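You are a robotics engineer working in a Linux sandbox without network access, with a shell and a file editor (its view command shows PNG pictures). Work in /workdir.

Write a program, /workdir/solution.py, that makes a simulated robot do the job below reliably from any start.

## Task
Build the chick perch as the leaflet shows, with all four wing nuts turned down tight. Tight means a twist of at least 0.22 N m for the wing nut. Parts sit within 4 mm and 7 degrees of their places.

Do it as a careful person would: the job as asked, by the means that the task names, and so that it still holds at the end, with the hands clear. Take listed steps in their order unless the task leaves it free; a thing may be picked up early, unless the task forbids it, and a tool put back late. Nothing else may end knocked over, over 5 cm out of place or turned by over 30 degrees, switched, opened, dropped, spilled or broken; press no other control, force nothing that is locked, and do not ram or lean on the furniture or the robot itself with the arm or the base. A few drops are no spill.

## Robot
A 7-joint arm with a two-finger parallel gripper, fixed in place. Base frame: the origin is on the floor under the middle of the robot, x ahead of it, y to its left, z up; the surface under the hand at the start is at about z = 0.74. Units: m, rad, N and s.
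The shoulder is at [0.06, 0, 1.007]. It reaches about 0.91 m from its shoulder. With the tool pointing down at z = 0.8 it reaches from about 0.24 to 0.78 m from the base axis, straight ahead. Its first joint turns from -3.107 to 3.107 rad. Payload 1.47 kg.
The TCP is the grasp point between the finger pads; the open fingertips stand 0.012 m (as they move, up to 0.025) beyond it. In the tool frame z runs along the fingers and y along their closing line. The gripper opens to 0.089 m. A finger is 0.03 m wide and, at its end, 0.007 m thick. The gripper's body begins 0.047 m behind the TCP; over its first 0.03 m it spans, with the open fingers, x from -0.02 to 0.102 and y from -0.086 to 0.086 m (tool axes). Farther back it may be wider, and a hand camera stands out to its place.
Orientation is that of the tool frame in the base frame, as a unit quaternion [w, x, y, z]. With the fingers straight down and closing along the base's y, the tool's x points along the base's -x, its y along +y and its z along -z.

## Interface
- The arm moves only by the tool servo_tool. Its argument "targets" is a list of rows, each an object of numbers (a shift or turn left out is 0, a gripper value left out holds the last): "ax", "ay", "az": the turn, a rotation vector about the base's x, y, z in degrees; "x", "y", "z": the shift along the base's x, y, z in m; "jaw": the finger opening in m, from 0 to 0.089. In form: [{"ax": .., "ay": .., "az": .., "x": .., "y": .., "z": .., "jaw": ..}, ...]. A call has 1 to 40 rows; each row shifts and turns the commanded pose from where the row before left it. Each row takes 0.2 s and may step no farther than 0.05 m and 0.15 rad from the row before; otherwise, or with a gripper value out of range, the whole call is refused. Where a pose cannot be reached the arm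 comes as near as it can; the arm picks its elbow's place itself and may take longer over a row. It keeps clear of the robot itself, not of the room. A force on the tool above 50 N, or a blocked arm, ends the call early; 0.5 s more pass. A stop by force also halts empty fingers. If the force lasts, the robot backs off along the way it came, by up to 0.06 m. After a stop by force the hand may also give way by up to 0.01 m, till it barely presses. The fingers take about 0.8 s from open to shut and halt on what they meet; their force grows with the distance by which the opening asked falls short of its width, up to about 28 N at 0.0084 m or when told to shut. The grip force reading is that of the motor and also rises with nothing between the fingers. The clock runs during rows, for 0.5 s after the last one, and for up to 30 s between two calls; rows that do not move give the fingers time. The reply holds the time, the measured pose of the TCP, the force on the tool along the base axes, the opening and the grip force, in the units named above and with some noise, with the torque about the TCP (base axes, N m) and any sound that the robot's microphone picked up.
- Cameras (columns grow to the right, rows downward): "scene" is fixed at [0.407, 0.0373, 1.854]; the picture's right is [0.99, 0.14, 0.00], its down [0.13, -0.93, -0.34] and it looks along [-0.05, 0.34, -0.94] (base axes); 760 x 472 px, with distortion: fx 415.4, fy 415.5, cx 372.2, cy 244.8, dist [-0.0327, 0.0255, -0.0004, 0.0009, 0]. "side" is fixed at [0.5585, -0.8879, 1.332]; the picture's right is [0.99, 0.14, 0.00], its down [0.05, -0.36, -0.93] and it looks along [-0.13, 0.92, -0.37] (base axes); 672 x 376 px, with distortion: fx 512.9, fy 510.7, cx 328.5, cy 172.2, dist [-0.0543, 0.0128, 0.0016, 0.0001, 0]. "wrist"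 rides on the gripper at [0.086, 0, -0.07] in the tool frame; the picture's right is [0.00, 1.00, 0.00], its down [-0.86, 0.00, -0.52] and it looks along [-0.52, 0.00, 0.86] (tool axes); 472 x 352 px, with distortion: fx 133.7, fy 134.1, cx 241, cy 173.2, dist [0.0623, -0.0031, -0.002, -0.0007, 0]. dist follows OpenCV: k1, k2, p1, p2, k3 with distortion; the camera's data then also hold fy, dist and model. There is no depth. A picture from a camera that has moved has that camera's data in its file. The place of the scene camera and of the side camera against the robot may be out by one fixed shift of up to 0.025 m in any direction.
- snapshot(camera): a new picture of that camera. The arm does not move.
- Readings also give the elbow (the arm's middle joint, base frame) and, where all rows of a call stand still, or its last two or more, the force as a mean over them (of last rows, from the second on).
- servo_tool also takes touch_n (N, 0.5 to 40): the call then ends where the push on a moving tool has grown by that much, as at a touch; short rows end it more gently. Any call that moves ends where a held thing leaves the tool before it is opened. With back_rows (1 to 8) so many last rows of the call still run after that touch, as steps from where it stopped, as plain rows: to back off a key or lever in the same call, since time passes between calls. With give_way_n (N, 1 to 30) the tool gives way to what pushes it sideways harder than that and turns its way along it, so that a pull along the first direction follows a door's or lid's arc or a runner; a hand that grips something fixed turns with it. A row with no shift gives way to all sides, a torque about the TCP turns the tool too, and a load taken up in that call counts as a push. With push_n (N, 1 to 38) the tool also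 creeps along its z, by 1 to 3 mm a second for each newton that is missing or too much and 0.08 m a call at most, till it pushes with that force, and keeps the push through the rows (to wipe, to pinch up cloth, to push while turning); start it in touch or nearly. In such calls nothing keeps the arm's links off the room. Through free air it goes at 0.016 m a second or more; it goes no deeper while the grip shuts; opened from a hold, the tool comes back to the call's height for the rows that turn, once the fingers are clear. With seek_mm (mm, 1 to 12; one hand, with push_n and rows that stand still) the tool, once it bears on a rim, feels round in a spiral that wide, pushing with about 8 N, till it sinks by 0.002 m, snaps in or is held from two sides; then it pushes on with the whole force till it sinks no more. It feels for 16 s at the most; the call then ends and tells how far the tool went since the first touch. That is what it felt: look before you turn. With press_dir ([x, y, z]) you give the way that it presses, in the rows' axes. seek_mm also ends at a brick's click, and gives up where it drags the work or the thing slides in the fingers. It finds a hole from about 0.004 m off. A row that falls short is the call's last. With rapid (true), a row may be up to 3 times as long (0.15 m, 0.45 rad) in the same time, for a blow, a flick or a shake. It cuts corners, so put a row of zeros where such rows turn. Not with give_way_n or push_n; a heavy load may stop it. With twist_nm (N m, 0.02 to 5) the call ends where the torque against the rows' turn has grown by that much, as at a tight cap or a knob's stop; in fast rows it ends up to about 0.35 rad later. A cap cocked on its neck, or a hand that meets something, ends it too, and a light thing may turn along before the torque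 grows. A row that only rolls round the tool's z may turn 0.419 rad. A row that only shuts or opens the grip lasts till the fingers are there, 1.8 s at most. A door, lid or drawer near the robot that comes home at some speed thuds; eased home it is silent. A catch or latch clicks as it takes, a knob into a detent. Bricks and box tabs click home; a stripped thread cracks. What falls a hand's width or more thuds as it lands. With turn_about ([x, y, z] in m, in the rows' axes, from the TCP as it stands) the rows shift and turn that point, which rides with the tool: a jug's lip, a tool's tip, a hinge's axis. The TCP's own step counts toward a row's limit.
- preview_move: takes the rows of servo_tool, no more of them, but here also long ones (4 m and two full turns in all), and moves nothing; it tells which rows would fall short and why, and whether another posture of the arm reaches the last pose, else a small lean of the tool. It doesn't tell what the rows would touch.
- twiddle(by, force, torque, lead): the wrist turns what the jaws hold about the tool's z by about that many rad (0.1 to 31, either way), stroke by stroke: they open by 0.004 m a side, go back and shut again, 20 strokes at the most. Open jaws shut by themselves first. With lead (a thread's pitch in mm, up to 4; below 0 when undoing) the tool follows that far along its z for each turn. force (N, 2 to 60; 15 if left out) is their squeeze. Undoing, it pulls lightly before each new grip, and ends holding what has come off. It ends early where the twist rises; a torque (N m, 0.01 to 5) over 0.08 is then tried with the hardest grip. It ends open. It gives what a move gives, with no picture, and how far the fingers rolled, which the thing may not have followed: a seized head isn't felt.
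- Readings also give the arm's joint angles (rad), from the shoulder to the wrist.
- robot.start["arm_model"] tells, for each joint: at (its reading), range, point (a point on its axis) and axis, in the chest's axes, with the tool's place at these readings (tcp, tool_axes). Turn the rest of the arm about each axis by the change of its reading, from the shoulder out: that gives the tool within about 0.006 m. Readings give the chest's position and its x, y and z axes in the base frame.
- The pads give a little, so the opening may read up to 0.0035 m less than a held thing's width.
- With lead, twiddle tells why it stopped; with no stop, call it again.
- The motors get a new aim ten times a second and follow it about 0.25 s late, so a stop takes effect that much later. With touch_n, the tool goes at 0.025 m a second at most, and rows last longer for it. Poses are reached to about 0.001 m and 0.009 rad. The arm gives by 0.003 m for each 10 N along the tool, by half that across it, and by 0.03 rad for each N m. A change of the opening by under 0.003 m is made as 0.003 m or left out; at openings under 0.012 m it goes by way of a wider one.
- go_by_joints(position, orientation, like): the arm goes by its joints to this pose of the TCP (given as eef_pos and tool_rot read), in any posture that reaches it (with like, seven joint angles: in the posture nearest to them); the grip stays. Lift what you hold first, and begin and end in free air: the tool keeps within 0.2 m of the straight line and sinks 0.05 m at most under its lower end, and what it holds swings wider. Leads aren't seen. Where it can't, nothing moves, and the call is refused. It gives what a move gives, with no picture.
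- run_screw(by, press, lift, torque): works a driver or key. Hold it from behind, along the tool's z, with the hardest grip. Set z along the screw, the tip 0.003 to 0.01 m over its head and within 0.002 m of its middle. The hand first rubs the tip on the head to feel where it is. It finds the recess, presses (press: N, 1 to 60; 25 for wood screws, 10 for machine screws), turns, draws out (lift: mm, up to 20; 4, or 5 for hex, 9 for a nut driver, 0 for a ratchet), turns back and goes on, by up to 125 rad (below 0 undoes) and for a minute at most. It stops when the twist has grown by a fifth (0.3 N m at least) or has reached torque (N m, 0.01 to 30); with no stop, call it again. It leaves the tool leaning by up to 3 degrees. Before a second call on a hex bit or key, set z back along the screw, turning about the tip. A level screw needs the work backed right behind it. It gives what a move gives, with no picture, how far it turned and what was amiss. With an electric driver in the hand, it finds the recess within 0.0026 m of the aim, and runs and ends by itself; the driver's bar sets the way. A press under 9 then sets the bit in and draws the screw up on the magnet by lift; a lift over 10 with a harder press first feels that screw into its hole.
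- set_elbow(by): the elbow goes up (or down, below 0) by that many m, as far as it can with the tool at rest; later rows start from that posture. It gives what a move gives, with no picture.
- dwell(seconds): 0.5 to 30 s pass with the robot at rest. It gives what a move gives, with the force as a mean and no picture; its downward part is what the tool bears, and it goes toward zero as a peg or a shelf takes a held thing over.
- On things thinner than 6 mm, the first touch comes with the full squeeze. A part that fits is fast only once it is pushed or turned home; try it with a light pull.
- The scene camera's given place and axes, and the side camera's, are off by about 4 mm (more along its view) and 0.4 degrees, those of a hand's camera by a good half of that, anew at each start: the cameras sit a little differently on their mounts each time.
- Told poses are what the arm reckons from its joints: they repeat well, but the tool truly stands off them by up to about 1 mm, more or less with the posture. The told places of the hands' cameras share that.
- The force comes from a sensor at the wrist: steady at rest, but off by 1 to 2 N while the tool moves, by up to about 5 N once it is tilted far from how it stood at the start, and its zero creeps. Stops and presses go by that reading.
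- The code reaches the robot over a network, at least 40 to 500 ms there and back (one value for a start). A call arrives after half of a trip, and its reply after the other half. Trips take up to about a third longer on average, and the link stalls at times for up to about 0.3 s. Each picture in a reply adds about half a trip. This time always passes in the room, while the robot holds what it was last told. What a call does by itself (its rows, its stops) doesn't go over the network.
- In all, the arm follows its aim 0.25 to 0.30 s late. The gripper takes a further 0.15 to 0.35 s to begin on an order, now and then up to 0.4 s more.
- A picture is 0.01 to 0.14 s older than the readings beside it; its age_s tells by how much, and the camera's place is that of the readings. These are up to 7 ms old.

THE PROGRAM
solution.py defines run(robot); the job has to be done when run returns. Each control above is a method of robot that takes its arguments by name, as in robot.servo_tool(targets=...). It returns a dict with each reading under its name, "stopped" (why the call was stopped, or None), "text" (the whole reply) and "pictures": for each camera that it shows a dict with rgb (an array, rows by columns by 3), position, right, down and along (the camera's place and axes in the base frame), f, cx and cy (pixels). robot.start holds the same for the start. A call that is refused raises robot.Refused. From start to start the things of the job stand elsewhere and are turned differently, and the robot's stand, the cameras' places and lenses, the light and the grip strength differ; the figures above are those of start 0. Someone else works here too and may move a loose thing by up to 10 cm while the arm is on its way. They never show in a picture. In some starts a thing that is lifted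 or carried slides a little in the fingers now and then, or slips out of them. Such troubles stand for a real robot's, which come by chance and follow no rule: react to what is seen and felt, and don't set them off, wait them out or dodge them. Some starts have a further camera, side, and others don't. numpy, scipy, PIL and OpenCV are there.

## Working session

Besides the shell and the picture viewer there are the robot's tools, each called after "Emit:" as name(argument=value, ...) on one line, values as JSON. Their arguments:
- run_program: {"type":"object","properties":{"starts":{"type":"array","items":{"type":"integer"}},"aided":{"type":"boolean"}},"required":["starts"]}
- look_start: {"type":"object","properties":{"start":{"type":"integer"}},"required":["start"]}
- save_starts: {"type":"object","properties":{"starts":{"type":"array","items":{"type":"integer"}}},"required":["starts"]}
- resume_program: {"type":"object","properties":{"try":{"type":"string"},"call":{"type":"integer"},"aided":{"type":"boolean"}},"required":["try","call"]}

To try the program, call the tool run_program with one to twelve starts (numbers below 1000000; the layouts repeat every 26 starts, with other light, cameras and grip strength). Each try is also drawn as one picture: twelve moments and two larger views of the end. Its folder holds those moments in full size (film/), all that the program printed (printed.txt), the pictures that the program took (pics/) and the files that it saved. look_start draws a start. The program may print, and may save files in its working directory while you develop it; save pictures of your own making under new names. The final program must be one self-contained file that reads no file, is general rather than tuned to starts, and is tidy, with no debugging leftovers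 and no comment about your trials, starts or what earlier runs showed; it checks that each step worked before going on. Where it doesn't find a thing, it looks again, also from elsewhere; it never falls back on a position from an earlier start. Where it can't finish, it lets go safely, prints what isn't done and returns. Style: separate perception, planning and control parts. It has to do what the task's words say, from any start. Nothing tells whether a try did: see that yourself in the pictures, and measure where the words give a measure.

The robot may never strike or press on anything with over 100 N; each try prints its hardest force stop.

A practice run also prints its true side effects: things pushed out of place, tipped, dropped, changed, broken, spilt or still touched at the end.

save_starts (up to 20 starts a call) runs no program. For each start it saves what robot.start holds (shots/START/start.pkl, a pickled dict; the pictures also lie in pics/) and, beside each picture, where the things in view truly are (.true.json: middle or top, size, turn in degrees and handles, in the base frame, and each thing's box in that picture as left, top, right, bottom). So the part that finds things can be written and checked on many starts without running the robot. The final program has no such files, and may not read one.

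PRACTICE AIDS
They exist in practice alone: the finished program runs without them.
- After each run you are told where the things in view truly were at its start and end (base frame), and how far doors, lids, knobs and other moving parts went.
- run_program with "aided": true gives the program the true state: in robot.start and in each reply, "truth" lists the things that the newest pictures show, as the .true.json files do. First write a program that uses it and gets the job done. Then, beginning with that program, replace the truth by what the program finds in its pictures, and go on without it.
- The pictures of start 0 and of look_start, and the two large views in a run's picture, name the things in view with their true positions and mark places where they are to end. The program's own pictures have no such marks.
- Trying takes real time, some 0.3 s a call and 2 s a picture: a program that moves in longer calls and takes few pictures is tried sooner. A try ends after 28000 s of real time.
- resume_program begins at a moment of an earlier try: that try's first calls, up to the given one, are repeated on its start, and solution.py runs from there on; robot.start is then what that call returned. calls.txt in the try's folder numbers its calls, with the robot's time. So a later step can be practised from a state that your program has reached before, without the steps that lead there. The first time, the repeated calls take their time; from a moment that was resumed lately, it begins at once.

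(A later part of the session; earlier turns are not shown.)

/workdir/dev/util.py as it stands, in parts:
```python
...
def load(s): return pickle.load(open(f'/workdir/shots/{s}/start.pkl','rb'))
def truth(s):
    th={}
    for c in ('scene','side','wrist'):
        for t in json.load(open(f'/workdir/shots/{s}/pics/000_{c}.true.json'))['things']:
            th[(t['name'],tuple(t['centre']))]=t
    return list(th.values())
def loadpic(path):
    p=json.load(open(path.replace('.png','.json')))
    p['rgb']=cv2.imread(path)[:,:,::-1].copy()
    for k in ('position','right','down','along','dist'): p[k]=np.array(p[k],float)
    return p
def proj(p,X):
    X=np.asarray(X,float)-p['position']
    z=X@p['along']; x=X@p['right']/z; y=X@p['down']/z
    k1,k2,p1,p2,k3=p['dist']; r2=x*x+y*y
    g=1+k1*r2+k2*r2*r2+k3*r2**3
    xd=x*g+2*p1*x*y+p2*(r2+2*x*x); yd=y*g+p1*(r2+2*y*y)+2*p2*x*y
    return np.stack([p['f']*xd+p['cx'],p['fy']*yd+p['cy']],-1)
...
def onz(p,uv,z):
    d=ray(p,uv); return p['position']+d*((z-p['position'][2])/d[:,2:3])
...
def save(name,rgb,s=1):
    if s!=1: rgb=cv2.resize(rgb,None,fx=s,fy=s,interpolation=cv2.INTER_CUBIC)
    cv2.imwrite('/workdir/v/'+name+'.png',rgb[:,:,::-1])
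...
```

```bash
cd /workdir; ls runs/004_start7 runs/004_start7/pics; cat runs/004_start7/calls.txt; head -c 2500 runs/004_start7/printed.txt; grep -E "eef_pos|reach" runs/004_start7/printed.txt; cd dev; python3 - <<'E'
from util import *
fs=sorted(glob.glob('/workdir/runs/004_start7/pics/*wrist.png'))
print(fs)
ims=[loadpic(f)['rgb'][::-1,::-1] for f in fs]
ims+= [ims[0]*0]*(9-len(ims))
save('a',np.vstack([np.hstack(ims[i:i+3]) for i in (0,3,6)]))
E
```

```text
runs/004_start7:
calls.txt
film
film.png
pics
printed.txt
solution.py

runs/004_start7/pics:
000_scene.json
000_scene.png
000_side.json
000_side.png
000_wrist.json
000_wrist.png
003_wrist.json
003_wrist.png
006_wrist.json
006_wrist.png
008_wrist.json
008_wrist.png
010_wrist.json
010_wrist.png
012_wrist.json
012_wrist.png
014_wrist.json
014_wrist.png
017_wrist.json
017_wrist.png
019_wrist.json
019_wrist.png
1 1.6 s servo_tool
2 4.7 s servo_tool
3 4.8 s snapshot
4 6.6 s servo_tool
5 6.8 s snapshot
6 7.7 s servo_tool
7 7.9 s snapshot
8 8.8 s servo_tool
9 9.0 s snapshot
10 10.1 s servo_tool
11 10.3 s snapshot
12 11.2 s servo_tool
13 11.4 s snapshot
14 12.5 s servo_tool
15 12.7 s snapshot
16 14.3 s servo_tool
17 14.4 s snapshot
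18 17.1 s servo_tool
['Refused', 'start']
dt 0.28166770935058594 want [0.5  0.35 1.08] []
clock: 1.6
eef_pos: [0.5002, 0.3501, 1.0804]
tool_rot: [0.13, 0.0, 0.992, 0.0]
contact_force: [0.1, 0.0, -0.1]
wrist_torque: [-0.01, 0.01, -0.01]
finger_gap: 0.0888
gripper_force: 0.1
joint angles: [0.838, 0.126, -0.106, 1.63, -0.171, 1.196, -2.361]
elbow: [0.1231, 0.0621, 1.2909]
joints allow a turn about the tool's z of: [5.411, -0.698]
chest position: [-0.0001, -0.0001, 1.0071]
chest axes: [[1.0, 0.0, 0.0], [0.0, 1.0, 0.0], [0.0, 0.0, 1.0]]
dt 0.5513322353363037 want [0.7981 0.2641 0.9811] []
clock: 4.7
eef_pos: [0.7556, 0.2761, 0.996]
tool_rot: [0.133, 0.0, 0.991, 0.001]
contact_force: [0.2, 0.1, 0.3]
wrist_torque: [-0.03, 0.04, -0.02]
finger_gap: 0.0888
gripper_force: 0.1
joint angles: [0.433, 1.087, -0.117, 0.365, 0.005, 1.445, -2.751]
elbow: [0.32, 0.113, 1.097]
out of reach, approached as far as the arm can: row 8 (row 8: the arm is stretched; short by 0.01 m and 0.0 rad)
joints allow a turn about the tool's z of: [5.934, -0.349]
chest position: [-0.0001, -0.0001, 1.0071]
chest axes: [[1.0, 0.0, 0.0], [0.0, 1.0, 0.0], [0.0, 0.0, 1.0]]
snap 0.34250521659851074 ['stopped', 'text', 'taken', 'truth', 'pictures']
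dt 0.2583005428314209 want [0.795  0.3711 0.9811] []
clock: 6.6
eef_pos: [0.7556, 0.2756, 0.9942]
tool_rot: [0.132, 0.0, 0.991, 0.001]
contact_force: [0.1, 0.1, 0.2]
wrist_torque: [-0.02, 0.04, -0.02]
finger_gap: 0.0888
gripper_force: 0.0
joint angles: [0.431, 1.093, -0.117, 0.356, 0.005, 1.449, -2.751]
elbow: [0.3211, 0.113, 1.0948]
out of reach, approached as far as the arm can: row 1 (row 1: the arm is stretched; short by 0.034 m and 0.0 rad)
joints allow a turn about the tool's z of: [5.934, -0.349]
chest position: [-0.0001, -0.0001, 1.0071]
chest axes: [[1.0, 0.0, 0.0], [0.0, 1.0, 0.0], [0.0, 0.0, 1.0]]
snap 0.3755662441253662 ['stopped', 'text', 'taken', 'truth', 'pictures']
dt 0.18385100364685059 want [0.7919 0.4781 0.9811] []
clock: 7.7
eef_pos: [0.7545, 0.2781, 0.9931]
tool_rot: [0.131, 0.0, 0.991, 0.0]
contact_force: [0.1, -0.2, 0.2]
wrist_torque: [0.01, 0.03, 0.0]
finger_gap: 0.0888
gripper_force: 0.1
joint angles: [0.435, 1.1, -0.117, 0.347, 0.005, 1.452, -2.747]
elbow: [0.321, 0.1142, 1.094]
out of reach, approached as far as the arm can: row 1 (row 1: the arm is stretched; short by 0.032 m and 0.0 rad)
joints allow a turn about the tool's z of: [5.934, -0.349]
chest position: [-0.0001, -0.0001, 1.0071]
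chest axes: [[1.0, 0.0, 0.0], [0.0, 1.0, 0.0], [0.0, 0.0, 1.0eef_pos: [0.5002, 0.3501, 1.0804]
eef_pos: [0.7556, 0.2761, 0.996]
out of reach, approached as far as the arm can: row 8 (row 8: the arm is stretched; short by 0.01 m and 0.0 rad)
eef_pos: [0.7556, 0.2756, 0.9942]
out of reach, approached as far as the arm can: row 1 (row 1: the arm is stretched; short by 0.034 m and 0.0 rad)
eef_pos: [0.7545, 0.2781, 0.9931]
out of reach, approached as far as the arm can: row 1 (row 1: the arm is stretched; short by 0.032 m and 0.0 rad)
eef_pos: [0.7534, 0.2815, 0.9926]
out of reach, approached as far as the arm can: row 1 (row 1: the arm is stretched; short by 0.036 m and 0.0 rad)
eef_pos: [0.7516, 0.2896, 0.9898]
out of reach, approached as far as the arm can: row 1 (row 1: the arm is stretched; short by 0.03 m and 0.0 rad)
eef_pos: [0.7489, 0.2987, 0.9843]
out of reach, approached as far as the arm can: row 1 (row 1: the arm is stretched; short by 0.024 m and 0.0 rad)
eef_pos: [0.748, 0.3164, 0.9634]
out of reach, approached as far as the arm can: row 1 (row 1: the arm is stretched; short by 0.009 m and 0.0 rad)
eef_pos: [0.7531, 0.2628, 0.9033]
eef_pos: [0.5002, 0.3501, 1.0794]
['/workdir/runs/004_start7/pics/000_wrist.png', '/workdir/runs/004_start7/pics/003_wrist.png', '/workdir/runs/004_start7/pics/006_wrist.png', '/workdir/runs/004_start7/pics/008_wrist.png', '/workdir/runs/004_start7/pics/010_wrist.png', '/workdir/runs/004_start7/pics/012_wrist.png', '/workdir/runs/004_start7/pics/014_wrist.png', '/workdir/runs/004_start7/pics/017_wrist.png', '/workdir/runs/004_start7/pics/019_wrist.png']
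```

View /workdir/v/a.png

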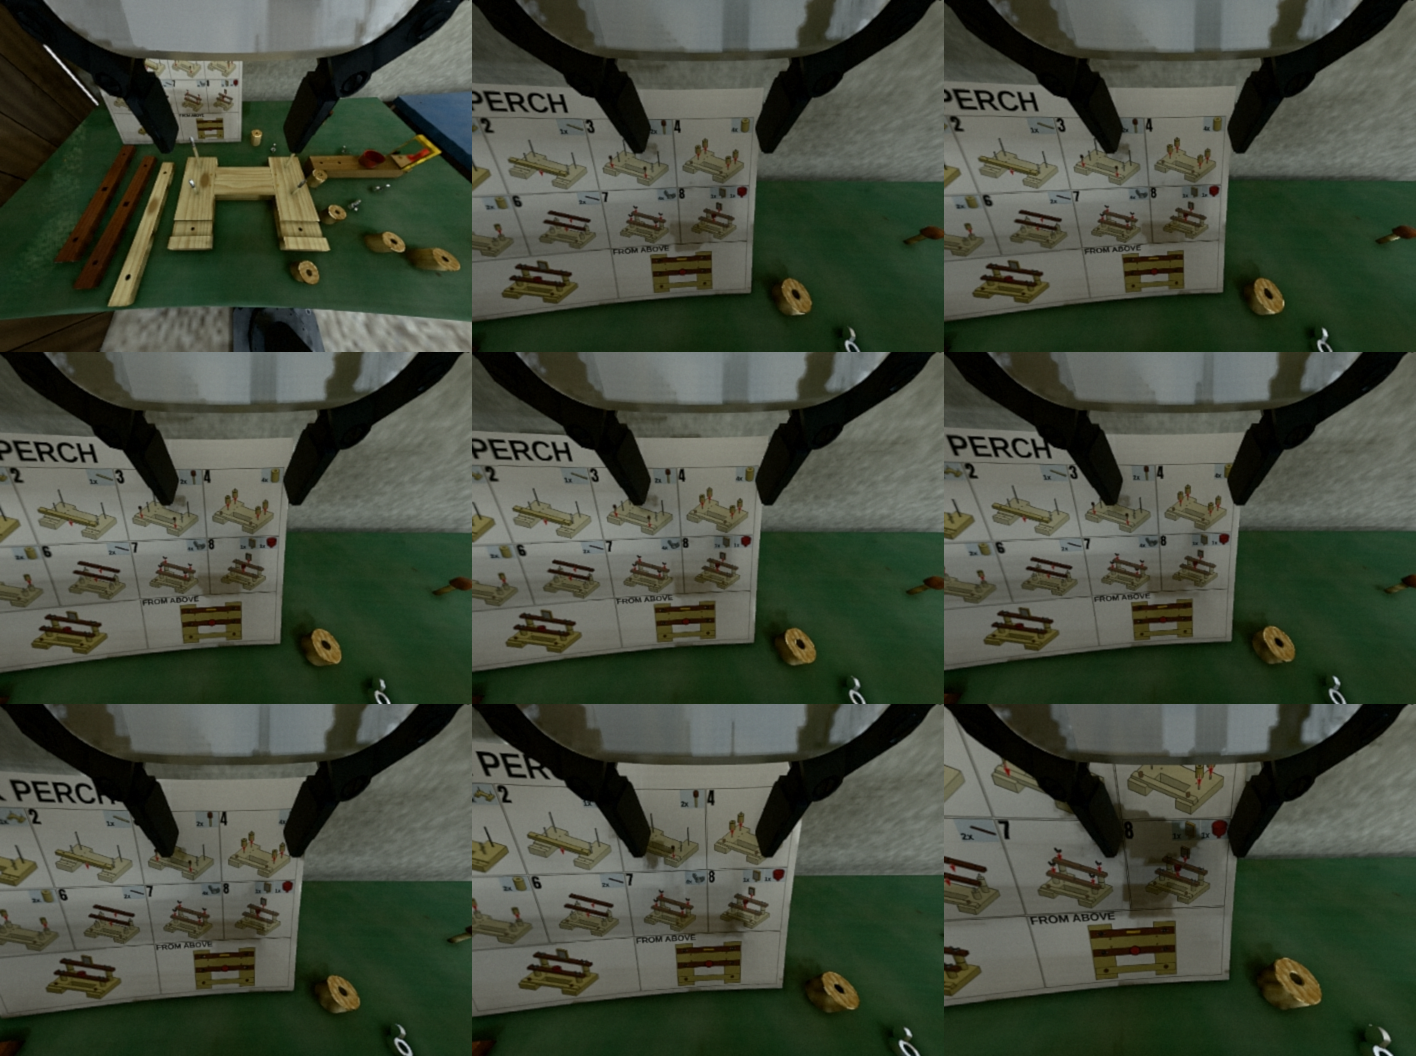

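```bash
cd /workdir/dev; python3 - <<'E'
from util import *
fs=sorted(glob.glob('/workdir/runs/004_start7/pics/*wrist.png'))
BL=np.array([0.6885,0.636,0.742]);BR=np.array([0.702,0.207,0.744]);up=np.array([0.1475,0.003,0.264])
def rect(p,u0,u1,v0,v1,res=0.0003):
    us=np.arange(u0,u1,res/0.43); vs=np.arange(v1,v0,-res/0.30)
    U,V=np.meshgrid(us,vs)
    X=BL+U[...,None]*(BR-BL)+V[...,None]*up
    uv=proj(p,X).astype(np.float32)
    im=cv2.remap(p['rgb'],uv[...,0],uv[...,1],cv2.INTER_LANCZOS4)
    return np.clip(im*1.8,0,255).astype(np.uint8)
save('a',rect(loadpic(fs[6]),0,1,0,1))
save('b',rect(loadpic(fs[8]),0.3,1,0,0.8,0.00022))
E
```

```text
(no output)
```

View /workdir/v/a.png

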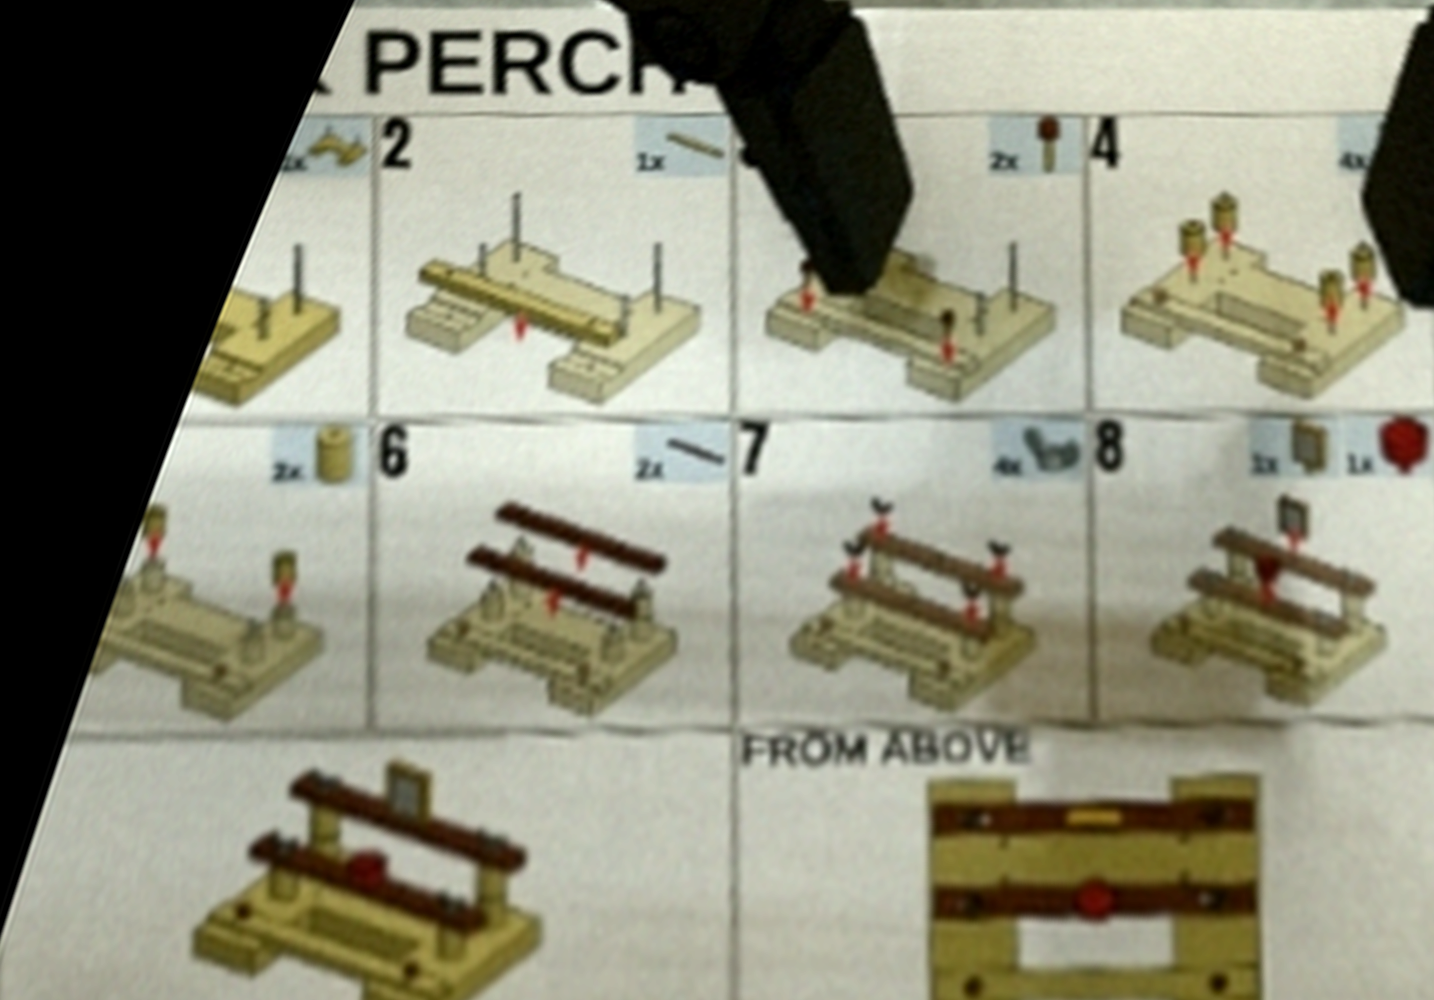

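View /workdir/v/b.png

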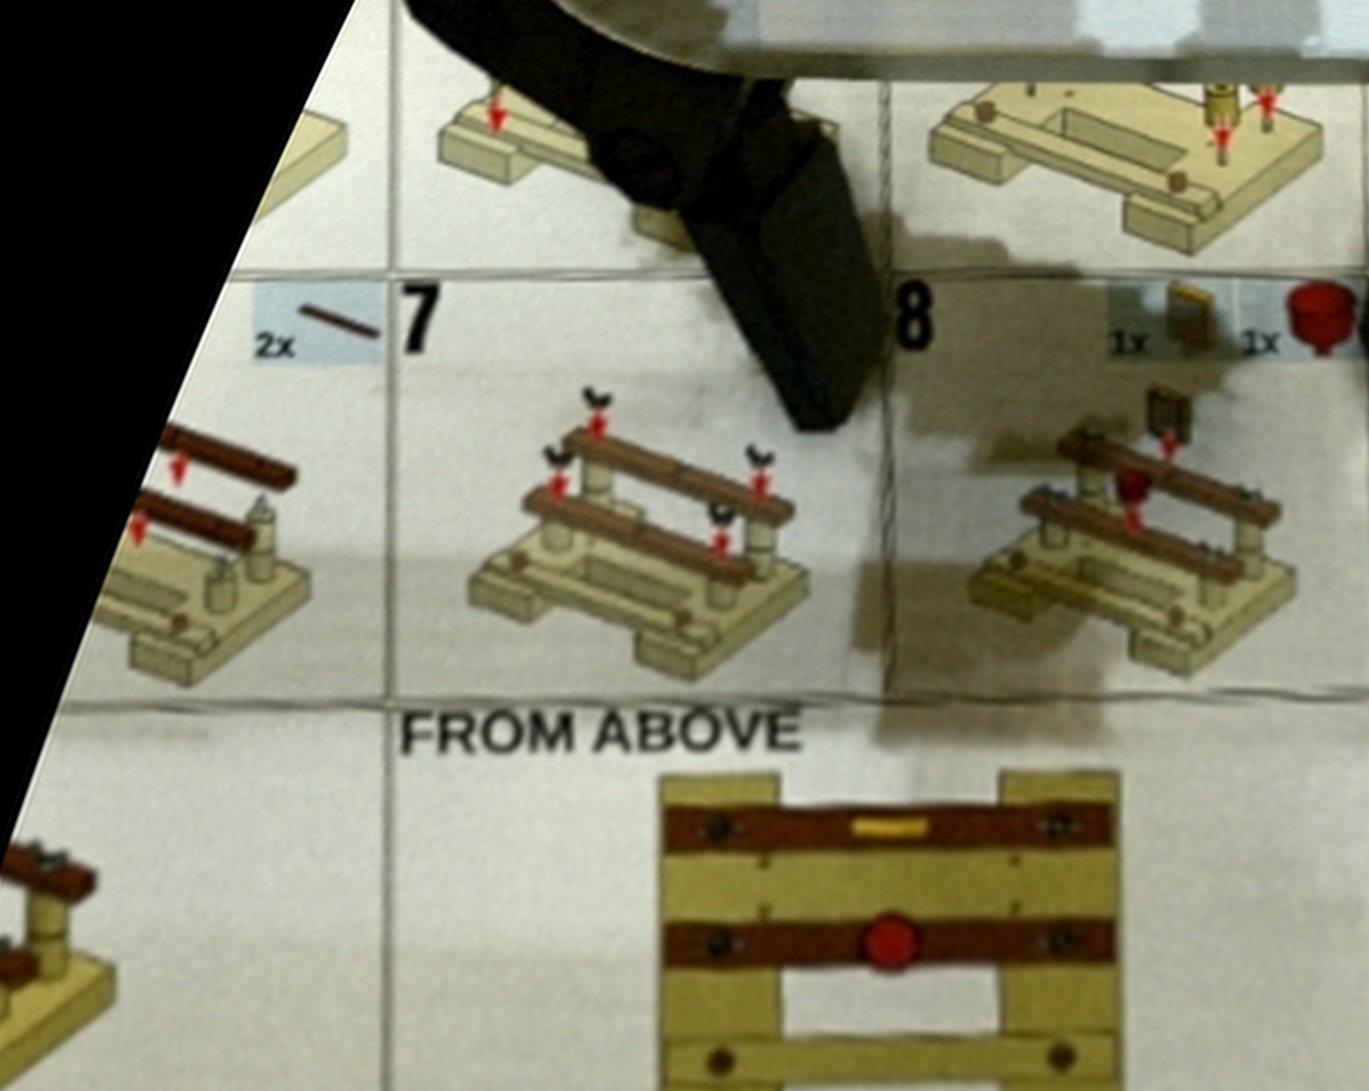

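```bash
cd /workdir/dev; python3 - <<'E'
from util import *
for s in range(26):
    T=truth(s)
    cup=[t for t in T if t['name']=='treat cup'][0]; mir=[t for t in T if t['name']=='small mirror'][0]
    out=[]
    for t in T:
        r=np.hypot(t['centre'][0]-0.06,t['centre'][1])
        if r>0.69 or r<0.27: out.append((t['name'].split()[-1],round(float(r),3)))
    print(s,'cup',cup['centre'][:2],cup['yaw'],'mir',mir['centre'][:2],mir['yaw'],out)
ims=[]
for s in range(26):
    d=load(s)
    p=d['pictures']['scene'] if d['pictures']['scene']['rgb'].mean()<200 else d['pictures']['side']
    T=truth(s); mir=[t for t in T if t['name']=='small mirror'][0]
E
```

```text
0 cup [0.647, 0.223] -45.0 mir [0.7, 0.17] 45.0 [('rail', 0.699)]
1 cup [0.565, -0.2] -90.0 mir [0.565, -0.275] 0.0 [('rail', 0.718), ('spacer', 0.692), ('nut', 0.234)]
2 cup [0.612, 0.258] -45.0 mir [0.665, 0.205] 45.0 [('rail', 0.743)]
3 cup [0.576, 0.293] -45.0 mir [0.629, 0.24] 45.0 [('rail', 0.705), ('rail', 0.77), ('spacer', 0.756), ('nut', 0.731)]
4 cup [0.615, -0.25] -90.0 mir [0.615, -0.325] 0.0 [('rail', 0.727), ('spacer', 0.8)]
5 cup [0.565, -0.2] -90.0 mir [0.565, -0.275] 0.0 [('nut', 0.239)]
6 cup [0.565, -0.25] -90.0 mir [0.565, -0.325] 0.0 [('rail', 0.719), ('spacer', 0.254), ('nut', 0.234)]
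7 cup [0.565, -0.15] -90.0 mir [0.565, -0.225] 0.0 [('rail', 0.725), ('spacer', 0.258), ('peg', 0.739)]
8 cup [0.682, 0.187] -45.0 mir [0.735, 0.134] 45.0 [('spacer', 0.734), ('spacer', 0.817)]
9 cup [0.615, -0.15] -90.0 mir [0.615, -0.225] 0.0 [('rail', 0.769), ('spacer', 0.267), ('nut', 0.697)]
10 cup [0.682, 0.187] -45.0 mir [0.735, 0.134] 45.0 [('spacer', 0.776), ('nut', 0.75)]
11 cup [0.612, 0.329] -45.0 mir [0.665, 0.276] 45.0 [('rail', 0.721), ('rail', 0.766), ('spacer', 0.743), ('peg', 0.754), ('nut', 0.702)]
12 cup [0.682, 0.258] -45.0 mir [0.735, 0.205] 45.0 [('rail', 0.713), ('spacer', 0.777), ('peg', 0.692), ('mirror', 0.705), ('nut', 0.801)]
13 cup [0.615, -0.3] -90.0 mir [0.615, -0.375] 0.0 [('spacer', 0.781)]
14 cup [0.612, 0.258] -45.0 mir [0.665, 0.205] 45.0 [('rail', 0.706), ('spacer', 0.777), ('spacer', 0.778), ('spacer', 0.763)]
15 cup [0.647, 0.223] -45.0 mir [0.7, 0.17] 45.0 [('spacer', 0.732), ('peg', 0.728)]
16 cup [0.565, -0.25] -90.0 mir [0.565, -0.325] 0.0 [('rail', 0.736), ('spacer', 0.242), ('peg', 0.72), ('nut', 0.703)]
17 cup [0.541, 0.329] -45.0 mir [0.594, 0.276] 45.0 [('rail', 0.718), ('rail', 0.76), ('spacer', 0.746), ('nut', 0.73)]
18 cup [0.612, 0.258] -45.0 mir [0.665, 0.205] 45.0 [('rail', 0.763)]
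19 cup [0.565, -0.3] -90.0 mir [0.565, -0.375] 0.0 [('nut', 0.24)]
20 cup [0.565, -0.25] -90.0 mir [0.565, -0.325] 0.0 [('spacer', 0.239), ('peg', 0.233), ('peg', 0.27), ('nut', 0.708)]
21 cup [0.647, 0.223] -45.0 mir [0.7, 0.17] 45.0 [('rail', 0.752), ('spacer', 0.747), ('peg', 0.7), ('peg', 0.728)]
22 cup [0.576, 0.293] -45.0 mir [0.629, 0.24] 45.0 [('rail', 0.77), ('spacer', 0.711)]
23 cup [0.612, 0.329] -45.0 mir [0.665, 0.276] 45.0 [('rail', 0.737), ('rail', 0.786), ('nut', 0.759), ('nut', 0.757)]
24 cup [0.565, -0.25] -90.0 mir [0.565, -0.325] 0.0 [('nut', 0.742), ('nut', 0.245)]
25 cup [0.647, 0.223] -45.0 mir [0.7, 0.17] 45.0 [('spacer', 0.765), ('spacer', 0.712)]
```

```bash
cd /workdir/dev; python3 - <<'E'
from util import *
d=load(20); p=d['pictures']['scene']
print(onz(p,[[303,289],[441,286]],0.768))
print(onz(p,[[277,177],[327,176],[411,174],[459,173],[277,311],[467,307]],0.775))
print(onz(p,[[493,184],[518,184],[478,171],[478,200]],0.775))
print(onz(p,[[127,142],[341,137],[33,373],[700,353],[659,7]],0.74))
for t in truth(20): print(t['name'],t['centre'],t['yaw'])
E
cat > xlib.py <<'E'
import numpy as np, time, pickle
from scipy.spatial.transform import Rotation as Rot
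SH=np.array([0.06,0,1.007])
def R_of(q): return Rot.from_quat([q[1],q[2],q[3],q[0]]).as_matrix()
def toolR(head,tilt=0.):
    c,s=np.cos(head),np.sin(head); ct,st=np.cos(tilt),np.sin(tilt)
    x=np.array([c*ct,s*ct,st]); z=np.array([c*st,s*st,-ct])
    return np.stack([x,np.cross(z,x),z],1)
def wrap(a): return (a+np.pi)%(2*np.pi)-np.pi
def az(p): return np.arctan2(p[1],p[0]-0.06)
class A:
    def __init__(s,robot):
        s.r=robot; s.verbose=False; s.take(robot.start)
    def take(s,r):
        s.last=r; s.p=np.array(r['eef_pos']); s.R=R_of(r['tool_rot']); s.q=np.array(r['joint angles'])
        s.tilt=np.arcsin(s.R[2,0]); h=np.arctan2(s.R[1,0],s.R[0,0])
        guess=az(s.p)-s.q[6]
        s.head=guess+wrap(h-guess)
        if s.verbose: print(r['text']); print()
        return r
    def rows(s,poses,jaw=None,**kw):
        rows=[];p,R=s.p,s.R
        for p2,R2 in poses:
            d=p2-p; w=np.degrees(Rot.from_matrix(R2@R.T).as_rotvec())
            row=dict(x=d[0],y=d[1],z=d[2],ax=w[0],ay=w[1],az=w[2])
            if jaw is not None: row['jaw']=jaw
            rows.append(row);p,R=p2,R2
        return s.take(s.r.servo_tool(targets=rows,**kw))
    def move(s,p,head=None,tilt=None,jaw=None,step=0.04,**kw):
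        p=np.array(p,float); head=s.head if head is None else az(p)+wrap(head-az(p)); tilt=s.tilt if tilt is None else tilt
        n=int(max(1,np.ceil(np.linalg.norm(p-s.p)/step),np.ceil((abs(head-s.head)+abs(tilt-s.tilt))/0.135)))
        poses=[(s.p+(p-s.p)*t,toolR(s.head+(head-s.head)*t,s.tilt+(tilt-s.tilt)*t)) for t in np.arange(1,n+1)/n]
        for i in range(0,n,40): r=s.rows(poses[i:i+40],jaw,**kw)
        if np.linalg.norm(s.p-p)>0.002: print('SHORT',p,r['text'])
        return r
    def jaw(s,g): return s.take(s.r.servo_tool(targets=[dict(jaw=g)]))
    def snap(s,c='wrist'): return s.r.snapshot(camera=c)
E
cat xlib.py > ../solution.py; cat >> ../solution.py <<'E'
def run(robot):
    a=A(robot); D=np.radians
    def v(p,h,t=0):
        a.move(p,D(h),D(t)); a.snap(); print(np.round(a.p,4),h,t,a.q)
    v([0.45,-0.2,1.06],0,0)
    for p,h,t in [([0.4,0,1.05],0,15),([0.45,0,0.95],0,15),([0.45,0.1,0.95],90,0),([0.45,0.12,0.95],170,0),([0.45,-0.12,0.95],-90,0),([0.45,-0.12,0.95],-170,0),
                  ([0.36,-0.12,0.9],-170,0),([0.36,-0.12,0.83],-170,0),([0.36,-0.12,0.83],-90,0),([0.36,-0.12,0.83],0,20),([0.36,0.0,0.83],0,20),([0.36,0.12,0.83],0,20),([0.36,0.12,0.83],90,0),([0.36,0.12,0.83],170,0),
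                  ([0.36,0.12,0.95],170,0),([0.52,0.12,0.95],170,0),([0.52,0.05,0.93],90,0),([0.54,0.0,0.93],0,0),([0.52,-0.05,0.93],-90,0),([0.52,-0.12,0.93],-170,0),
                  ([0.52,-0.25,0.9],-170,0),([0.56,-0.27,0.885],-90,0),([0.56,-0.3,0.885],0,0),([0.56,-0.27,0.885],90,0),([0.56,-0.22,0.885],90,0)]:
        v(p,h,t)
    a.move([0.35,-0.3,0.95],D(0),0)
    for h in (0,90):
        for g in (0.089,0.04,0.0):
            a.move([0.25,-0.45,1.0],D(h),0); a.jaw(g); a.snap('side'); a.snap(); print(a.last['text'])
E
```

```text
[[ 0.38041511  0.21477077  0.768     ]
 [ 0.3767927  -0.03807537  0.768     ]]
[[ 0.59744493  0.26171474  0.775     ]
 [ 0.59589902  0.16632429  0.775     ]
 [ 0.59406494  0.00611903  0.775     ]
 [ 0.59278979 -0.08555968  0.775     ]
 [ 0.34049141  0.26139394  0.775     ]
 [ 0.33529727 -0.08177885  0.775     ]]
[[ 0.56828259 -0.1486098   0.775     ]
 [ 0.56658921 -0.19620221  0.775     ]
 [ 0.59555162 -0.12216449  0.775     ]
 [ 0.53739662 -0.1175557   0.775     ]]
[[ 0.69689989  0.56850173  0.74      ]
 [ 0.69102732  0.13906882  0.74      ]
 [ 0.24699858  0.71429691  0.74      ]
 [ 0.23897158 -0.51011944  0.74      ]
 [ 0.96694343 -0.54492293  0.74      ]]
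pale rail [0.446, 0.307, 0.749] 0.0
stained rail [0.492, 0.398, 0.749] 12.0
stained rail [0.464, 0.55, 0.749] 0.0
round spacer [0.387, -0.199, 0.762] -27.0
round spacer [0.485, -0.29, 0.762] -45.0
round spacer [0.601, -0.412, 0.762] 136.0
round spacer [0.291, -0.06, 0.762] 51.0
round spacer [0.456, -0.153, 0.762] -76.0
round spacer [0.723, -0.115, 0.762] 80.0
wooden peg [0.292, 0.023, 0.767] -56.0
wooden peg [0.284, -0.15, 0.767] 43.0
treat cup [0.565, -0.25, 0.784] -90.0
small mirror [0.565, -0.325, 0.806] 0.0
wing nut [0.69, -0.322, 0.75] 111.0
wing nut [0.347, -0.381, 0.75] 24.0
wing nut [0.615, -0.109, 0.75] -169.0
```

```bash
cd /workdir/dev; cat xlib.py > ../solution.py; cat >> ../solution.py <<'E'
def run(robot):
    a=A(robot); D=np.radians
    def v(p,h,t=0):
        a.move(p,D(h),D(t)); a.snap(); print(np.round(a.p,4),h,t,a.q)
    v([0.45,-0.2,1.06],0,0)
    for p,h,t in [([0.4,0,1.05],0,15),([0.45,0,0.95],0,15),([0.45,0.1,0.95],90,0),([0.45,0.12,0.95],170,0),([0.45,-0.12,0.95],-90,0),([0.45,-0.12,0.95],-170,0),
                  ([0.36,-0.12,0.9],-170,0),([0.38,-0.035,0.83],-170,0),([0.38,-0.035,0.83],-90,0),([0.36,-0.035,0.83],0,20),([0.36,0.09,0.83],0,20),([0.36,0.215,0.83],0,20),([0.38,0.215,0.83],90,0),([0.38,0.215,0.83],170,0),
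                  ([0.36,0.12,0.95],170,0),([0.54,0.215,0.94],170,0),([0.52,0.15,0.94],90,0),([0.54,0.09,0.94],0,0),([0.52,0.03,0.94],-90,0),([0.54,-0.035,0.94],-170,0),
                  ([0.52,-0.25,0.93],-170,0),([0.56,-0.27,0.885],-90,0),([0.56,-0.3,0.885],0,0),([0.56,-0.27,0.885],90,0),([0.56,-0.22,0.885],90,0)]:
        v(p,h,t)
    a.move([0.35,-0.3,0.95],D(0),0)
    for h in (0,90):
        for g in (0.089,0.04,0.0):
            a.move([0.25,-0.45,1.0],D(h),0); a.jaw(g); a.snap('side'); a.snap(); print(a.last['text'])
E
python3 -c "
from util import *
p=load(20)['pictures']['side']; print(p['position'],p['along'], proj(p,[0.25,-0.45,1.0]),proj(p,[0.25,-0.45,1.1]),proj(p,[0.25,-0.35,1.0]),proj(p,[0.25,-0.4,0.95]))"
```

```text
[-0.0188 -0.7605  1.3057] [ 0.5197  0.6997 -0.4902] [357.16370882 233.39706307] [360.23798944 150.07173049] [304.65981613 193.77485863] [329.19296711 246.88386789]
```

Emit:
run_program(starts=[20], aided=true)

```text
start 20: the program ran to its end; ended at 111 s after 77 calls; force stops 0; side effects: none; picture: runs/005_start20/film.png
truly, at the start (base frame, m): pale rail middle [0.446, 0.307, 0.749], turned 0.0 degrees; stained rail middle [0.492, 0.398, 0.749], turned 12.0 degrees; stained rail middle [0.464, 0.55, 0.749], turned 0.0 degrees; round spacer middle [0.387, -0.199, 0.762], turned -27.0 degrees; round spacer middle [0.485, -0.29, 0.762], turned -45.0 degrees; round spacer middle [0.601, -0.412, 0.762], turned 136.0 degrees; round spacer middle [0.291, -0.06, 0.762], turned 51.0 degrees; round spacer middle [0.456, -0.153, 0.762], turned -76.0 degrees; round spacer middle [0.723, -0.115, 0.762], turned 80.0 degrees; wooden peg middle [0.292, 0.023, 0.767], turned -56.0 degrees; wooden peg middle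 [0.284, -0.15, 0.767], turned 43.0 degrees; treat cup middle [0.565, -0.25, 0.784], turned -90.0 degrees; small mirror middle [0.565, -0.325, 0.806], turned 0.0 degrees; wing nut middle [0.69, -0.322, 0.75], turned 111.0 degrees; wing nut middle [0.347, -0.381, 0.75], turned 24.0 degrees; wing nut middle [0.615, -0.109, 0.75], turned -169.0 degrees
truly, at the end (base frame, m): pale rail middle [0.446, 0.307, 0.749], turned 0.0 degrees; stained rail middle [0.492, 0.398, 0.749], turned 12.0 degrees; stained rail middle [0.464, 0.55, 0.749], turned 0.0 degrees; round spacer middle [0.387, -0.199, 0.762], turned -27.0 degrees; round spacer middle [0.485, -0.29, 0.762], turned -45.0 degrees; round spacer middle [0.601, -0.412, 0.762], turned 136.0 degrees; round spacer middle [0.291, -0.06, 0.762], turned 51.0 degrees; round spacer middle [0.456, -0.153, 0.762], turned -76.0 degrees; round spacer middle [0.723, -0.115, 0.762], turned 80.0 degrees; wooden peg middle [0.292, 0.023, 0.767], turned -56.0 degrees; wooden peg middle [0.284, -0.15, 0.767], turned 43.0 degrees; treat cup middle [0.565, -0.25, 0.784], turned -90.0 degrees; small mirror middle [0.565, -0.325, 0.806], turned 0.0 degrees; wing nut middle [0.69, -0.322, 0.75], turned 111.0 degrees; wing nut middle [0.347, -0.381, 0.75], turned 24.0 degrees; wing nut middle [0.615, -0.109, 0.75], turned -169.0 degrees
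 -1.745]
chest position: [-0.0001, 0.0, 1.0072]
chest axes: [[1.0, 0.0, 0.0], [0.0, 1.0, 0.0], [0.0, 0.0, 1.0]]
clock: 93.8
eef_pos: [0.2502, -0.4508, 0.9999]
tool_rot: [-0.002, 1.0, 0.001, 0.0]
contact_force: [0.5, -0.6, 0.1]
mean force: [0.53, -0.49, 0.1]
wrist_torque: [0.1, 0.08, 0.0]
finger_gap: 0.0394
gripper_force: 0.1
joint angles: [-0.85, 0.051, -0.33, 1.888, 0.019, 1.208, -1.187]
elbow: [0.0901, -0.0599, 1.2971]
joints allow a turn about the tool's z of: [4.189, -1.745]
chest position: [-0.0001, 0.0, 1.0072]
chest axes: [[1.0, 0.0, 0.0], [0.0, 1.0, 0.0], [0.0, 0.0, 1.0]]
clock: 97.2
eef_pos: [0.2494, -0.4494, 0.9999]
tool_rot: [0.003, 1.0, 0.001, 0.0]
contact_force: [0.5, -0.7, 0.1]
mean force: [0.54, -0.56, -0.01]
wrist_torque: [0.11, 0.07, 0.0]
finger_gap: 0.0
gripper_force: 22.7
joint angles: [-0.846, 0.038, -0.33, 1.904, 0.01, 1.196, -1.182]
elbow: [0.0879, -0.057, 1.298]
joints allow a turn about the tool's z of: [4.189, -1.745]
chest position: [-0.0001, 0.0, 1.0072]
chest axes: [[1.0, 0.0, 0.0], [0.0, 1.0, 0.0], [0.0, 0.0, 1.0]]
clock: 102.9
eef_pos: [0.2503, -0.4493, 0.9999]
tool_rot: [0.0, 0.708, 0.707, 0.001]
contact_force: [0.5, -0.2, -0.1]
mean force: [0.48, -0.37, -0.04]
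wrist_torque: [0.03, 0.06, 0.0]
finger_gap: 0.0887
gripper_force: 0.0
joint angles: [-0.862, 0.044, -0.316, 1.895, 0.016, 1.204, -2.751]
elbow: [0.0891, -0.0581, 1.2981]
joints allow a turn about the tool's z of: [5.76, -0.175]
chest position: [-0.0001, 0.0, 1.0072]
chest axes: [[1.0, 0.0, 0.0], [0.0, 1.0, 0.0], [0.0, 0.0, 1.0]]
clock: 106.5
eef_pos: [0.2495, -0.4504, 1.0]
tool_rot: [0.001, 0.708, 0.706, -0.001]
contact_force: [0.5, -0.5, 0.0]
mean force: [0.45, -0.6, 0.02]
wrist_torque: [0.08, 0.07, 0.01]
finger_gap: 0.0401
gripper_force: 0.1
joint angles: [-0.862, 0.044, -0.316, 1.899, 0.014, 1.199, -2.751]
elbow: [0.0878, -0.0579, 1.298]
joints allow a turn about the tool's z of: [5.76, -0.175]
chest position: [-0.0001, 0.0, 1.0072]
chest axes: [[1.0, 0.0, 0.0], [0.0, 1.0, 0.0], [0.0, 0.0, 1.0]]
clock: 110.1
eef_pos: [0.2505, -0.4496, 1.0001]
tool_rot: [0.001, 0.708, 0.706, -0.001]
contact_force: [0.4, -0.5, 0.1]
mean force: [0.42, -0.55, 0.03]
wrist_torque: [0.08, 0.06, 0.0]
finger_gap: 0.0
gripper_force: 22.8
joint angles: [-0.86, 0.042, -0.316, 1.901, 0.012, 1.199, -2.749]
elbow: [0.0881, -0.058, 1.2979]
joints allow a turn about the tool's z of: [5.76, -0.175]
chest position: [-0.0001, 0.0, 1.0072]
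chest axes: [[1.0, 0.0, 0.0], [0.0, 1.0, 0.0], [0.0, 0.0, 1.0]]
```

```bash
cd /workdir/dev; head -30 ../runs/005_start20/printed.txt | cut -c1-120; python3 - <<'E'
from util import *
fs=sorted(glob.glob('/workdir/runs/005_start20/pics/*wrist.png'))
print(len(fs))
ims=[]
for i,f in enumerate(fs):
    im=np.clip(loadpic(f)['rgb']*1.5,0,255).astype(np.uint8); cv2.putText(im,str(i),(10,340),0,1,(255,255,0),2); ims.append(im)
save('a',np.vstack([np.hstack(ims[i:i+4]) for i in (2,6,10,14)]))
save('b',np.vstack([np.hstack(ims[i:i+4]) for i in (18,22,26)]))
E
```

```text
[ 0.4488 -0.1997  1.0598] 0 0 [-0.361 -0.145 -0.105  1.932 -0.016  1.354 -0.459]
[3.9980e-01 4.0000e-04 1.0494e+00] 0 15 [-0.22  -0.71   0.169  2.48   0.145  1.107 -0.124]
[4.504e-01 2.000e-04 9.499e-01] 0 15 [-0.225 -0.436  0.218  2.583  0.147  0.733 -0.11 ]
[0.4503 0.0999 0.95  ] 90 0 [ 0.115 -0.208  0.124  2.313  0.042  1.028 -1.365]
[0.4507 0.1193 0.9505] 170 0 [ 0.262 -0.183  0.033  2.288  0.007  1.037 -2.676]
[ 0.451  -0.1188  0.9499] -90 0 [-0.403 -0.185  0.099  2.29   0.03   1.033  1.258]
[ 0.4496 -0.12    0.9505] -170 0 [-0.593 -0.192  0.279  2.286  0.061  1.044  2.62 ]
[ 0.3597 -0.1202  0.9002] -170 0 [-0.593 -0.426  0.208  2.648  0.108  0.916  2.496]
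[ 0.38   -0.0351  0.8296] -170 0 [-0.49  -0.269  0.407  2.745  0.171  0.653  2.731]
[ 0.3799 -0.035   0.8297] -90 0 [-0.291 -0.255  0.192  2.747  0.082  0.648  1.401]
[ 0.36   -0.0349  0.8296] 0 20 [ 0.017 -0.515 -0.257  3.1   -0.222  0.208 -0.017]
[0.3607 0.0908 0.8303] 0 20 [ 0.15  -0.454  0.201  3.051 -0.145  0.209  0.483]
[0.3597 0.2152 0.8299] 0 20 [ 0.031 -0.255  0.679  2.817 -0.255  0.269  0.953]
[0.3806 0.2146 0.8295] 90 0 [ 0.49  -0.04   0.098  2.532  0.017  0.649 -0.995]
[0.3794 0.2144 0.8294] 170 0 [ 0.517 -0.045  0.075  2.534  0.003  0.651 -2.381]
[0.3597 0.1198 0.9501] 170 0 [ 0.433 -0.494 -0.049  2.555 -0.026  1.077 -2.566]
[0.5412 0.2152 0.9398] 170 0 [ 0.45   0.215 -0.031  1.852  0.007  1.077 -2.552]
[0.5198 0.1503 0.9403] 90 0 [ 0.452  0.073 -0.138  2.033  0.005  1.037 -1.262]
[0.5401 0.0901 0.94  ] 0 0 [ 0.412  0.091 -0.232  2.016  0.023  1.038  0.175]
[0.5199 0.0303 0.9405] -90 0 [ 3.610e-01 -7.000e-03 -2.950e-01  2.129e+00 -2.000e-03  1.011e+00
  1.635e+00]
[ 0.5396 -0.0352  0.9405] -170 0 [ 0.284  0.07  -0.368  2.04   0.037  1.038  2.866]
[ 0.5195 -0.25    0.9298] -170 0 [ 0.084  0.257 -0.634  1.887  0.171  1.054  2.349]
[ 0.5601 -0.2692  0.8844] -90 0 [-0.159  0.435 -0.389  1.744  0.19   1.004  0.948]
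[ 0.5604 -0.3007  0.8845] 0 0 [-0.421  0.459 -0.145  1.674  0.079  1.012 -0.588]
[ 0.5608 -0.2691  0.8843] 90 0 [-0.586  0.408  0.11   1.747 -0.059  0.988 -2.025]
[ 0.559  -0.2195  0.8853] 90 0 [-0.539  0.337  0.136  1.854 -0.051  0.958 -1.95 ]
clock: 90.4
eef_pos: [0.2503, -0.4496, 1.0007]
tool_rot: [-0.002, 1.0, 0.001, 0.0]
33
```

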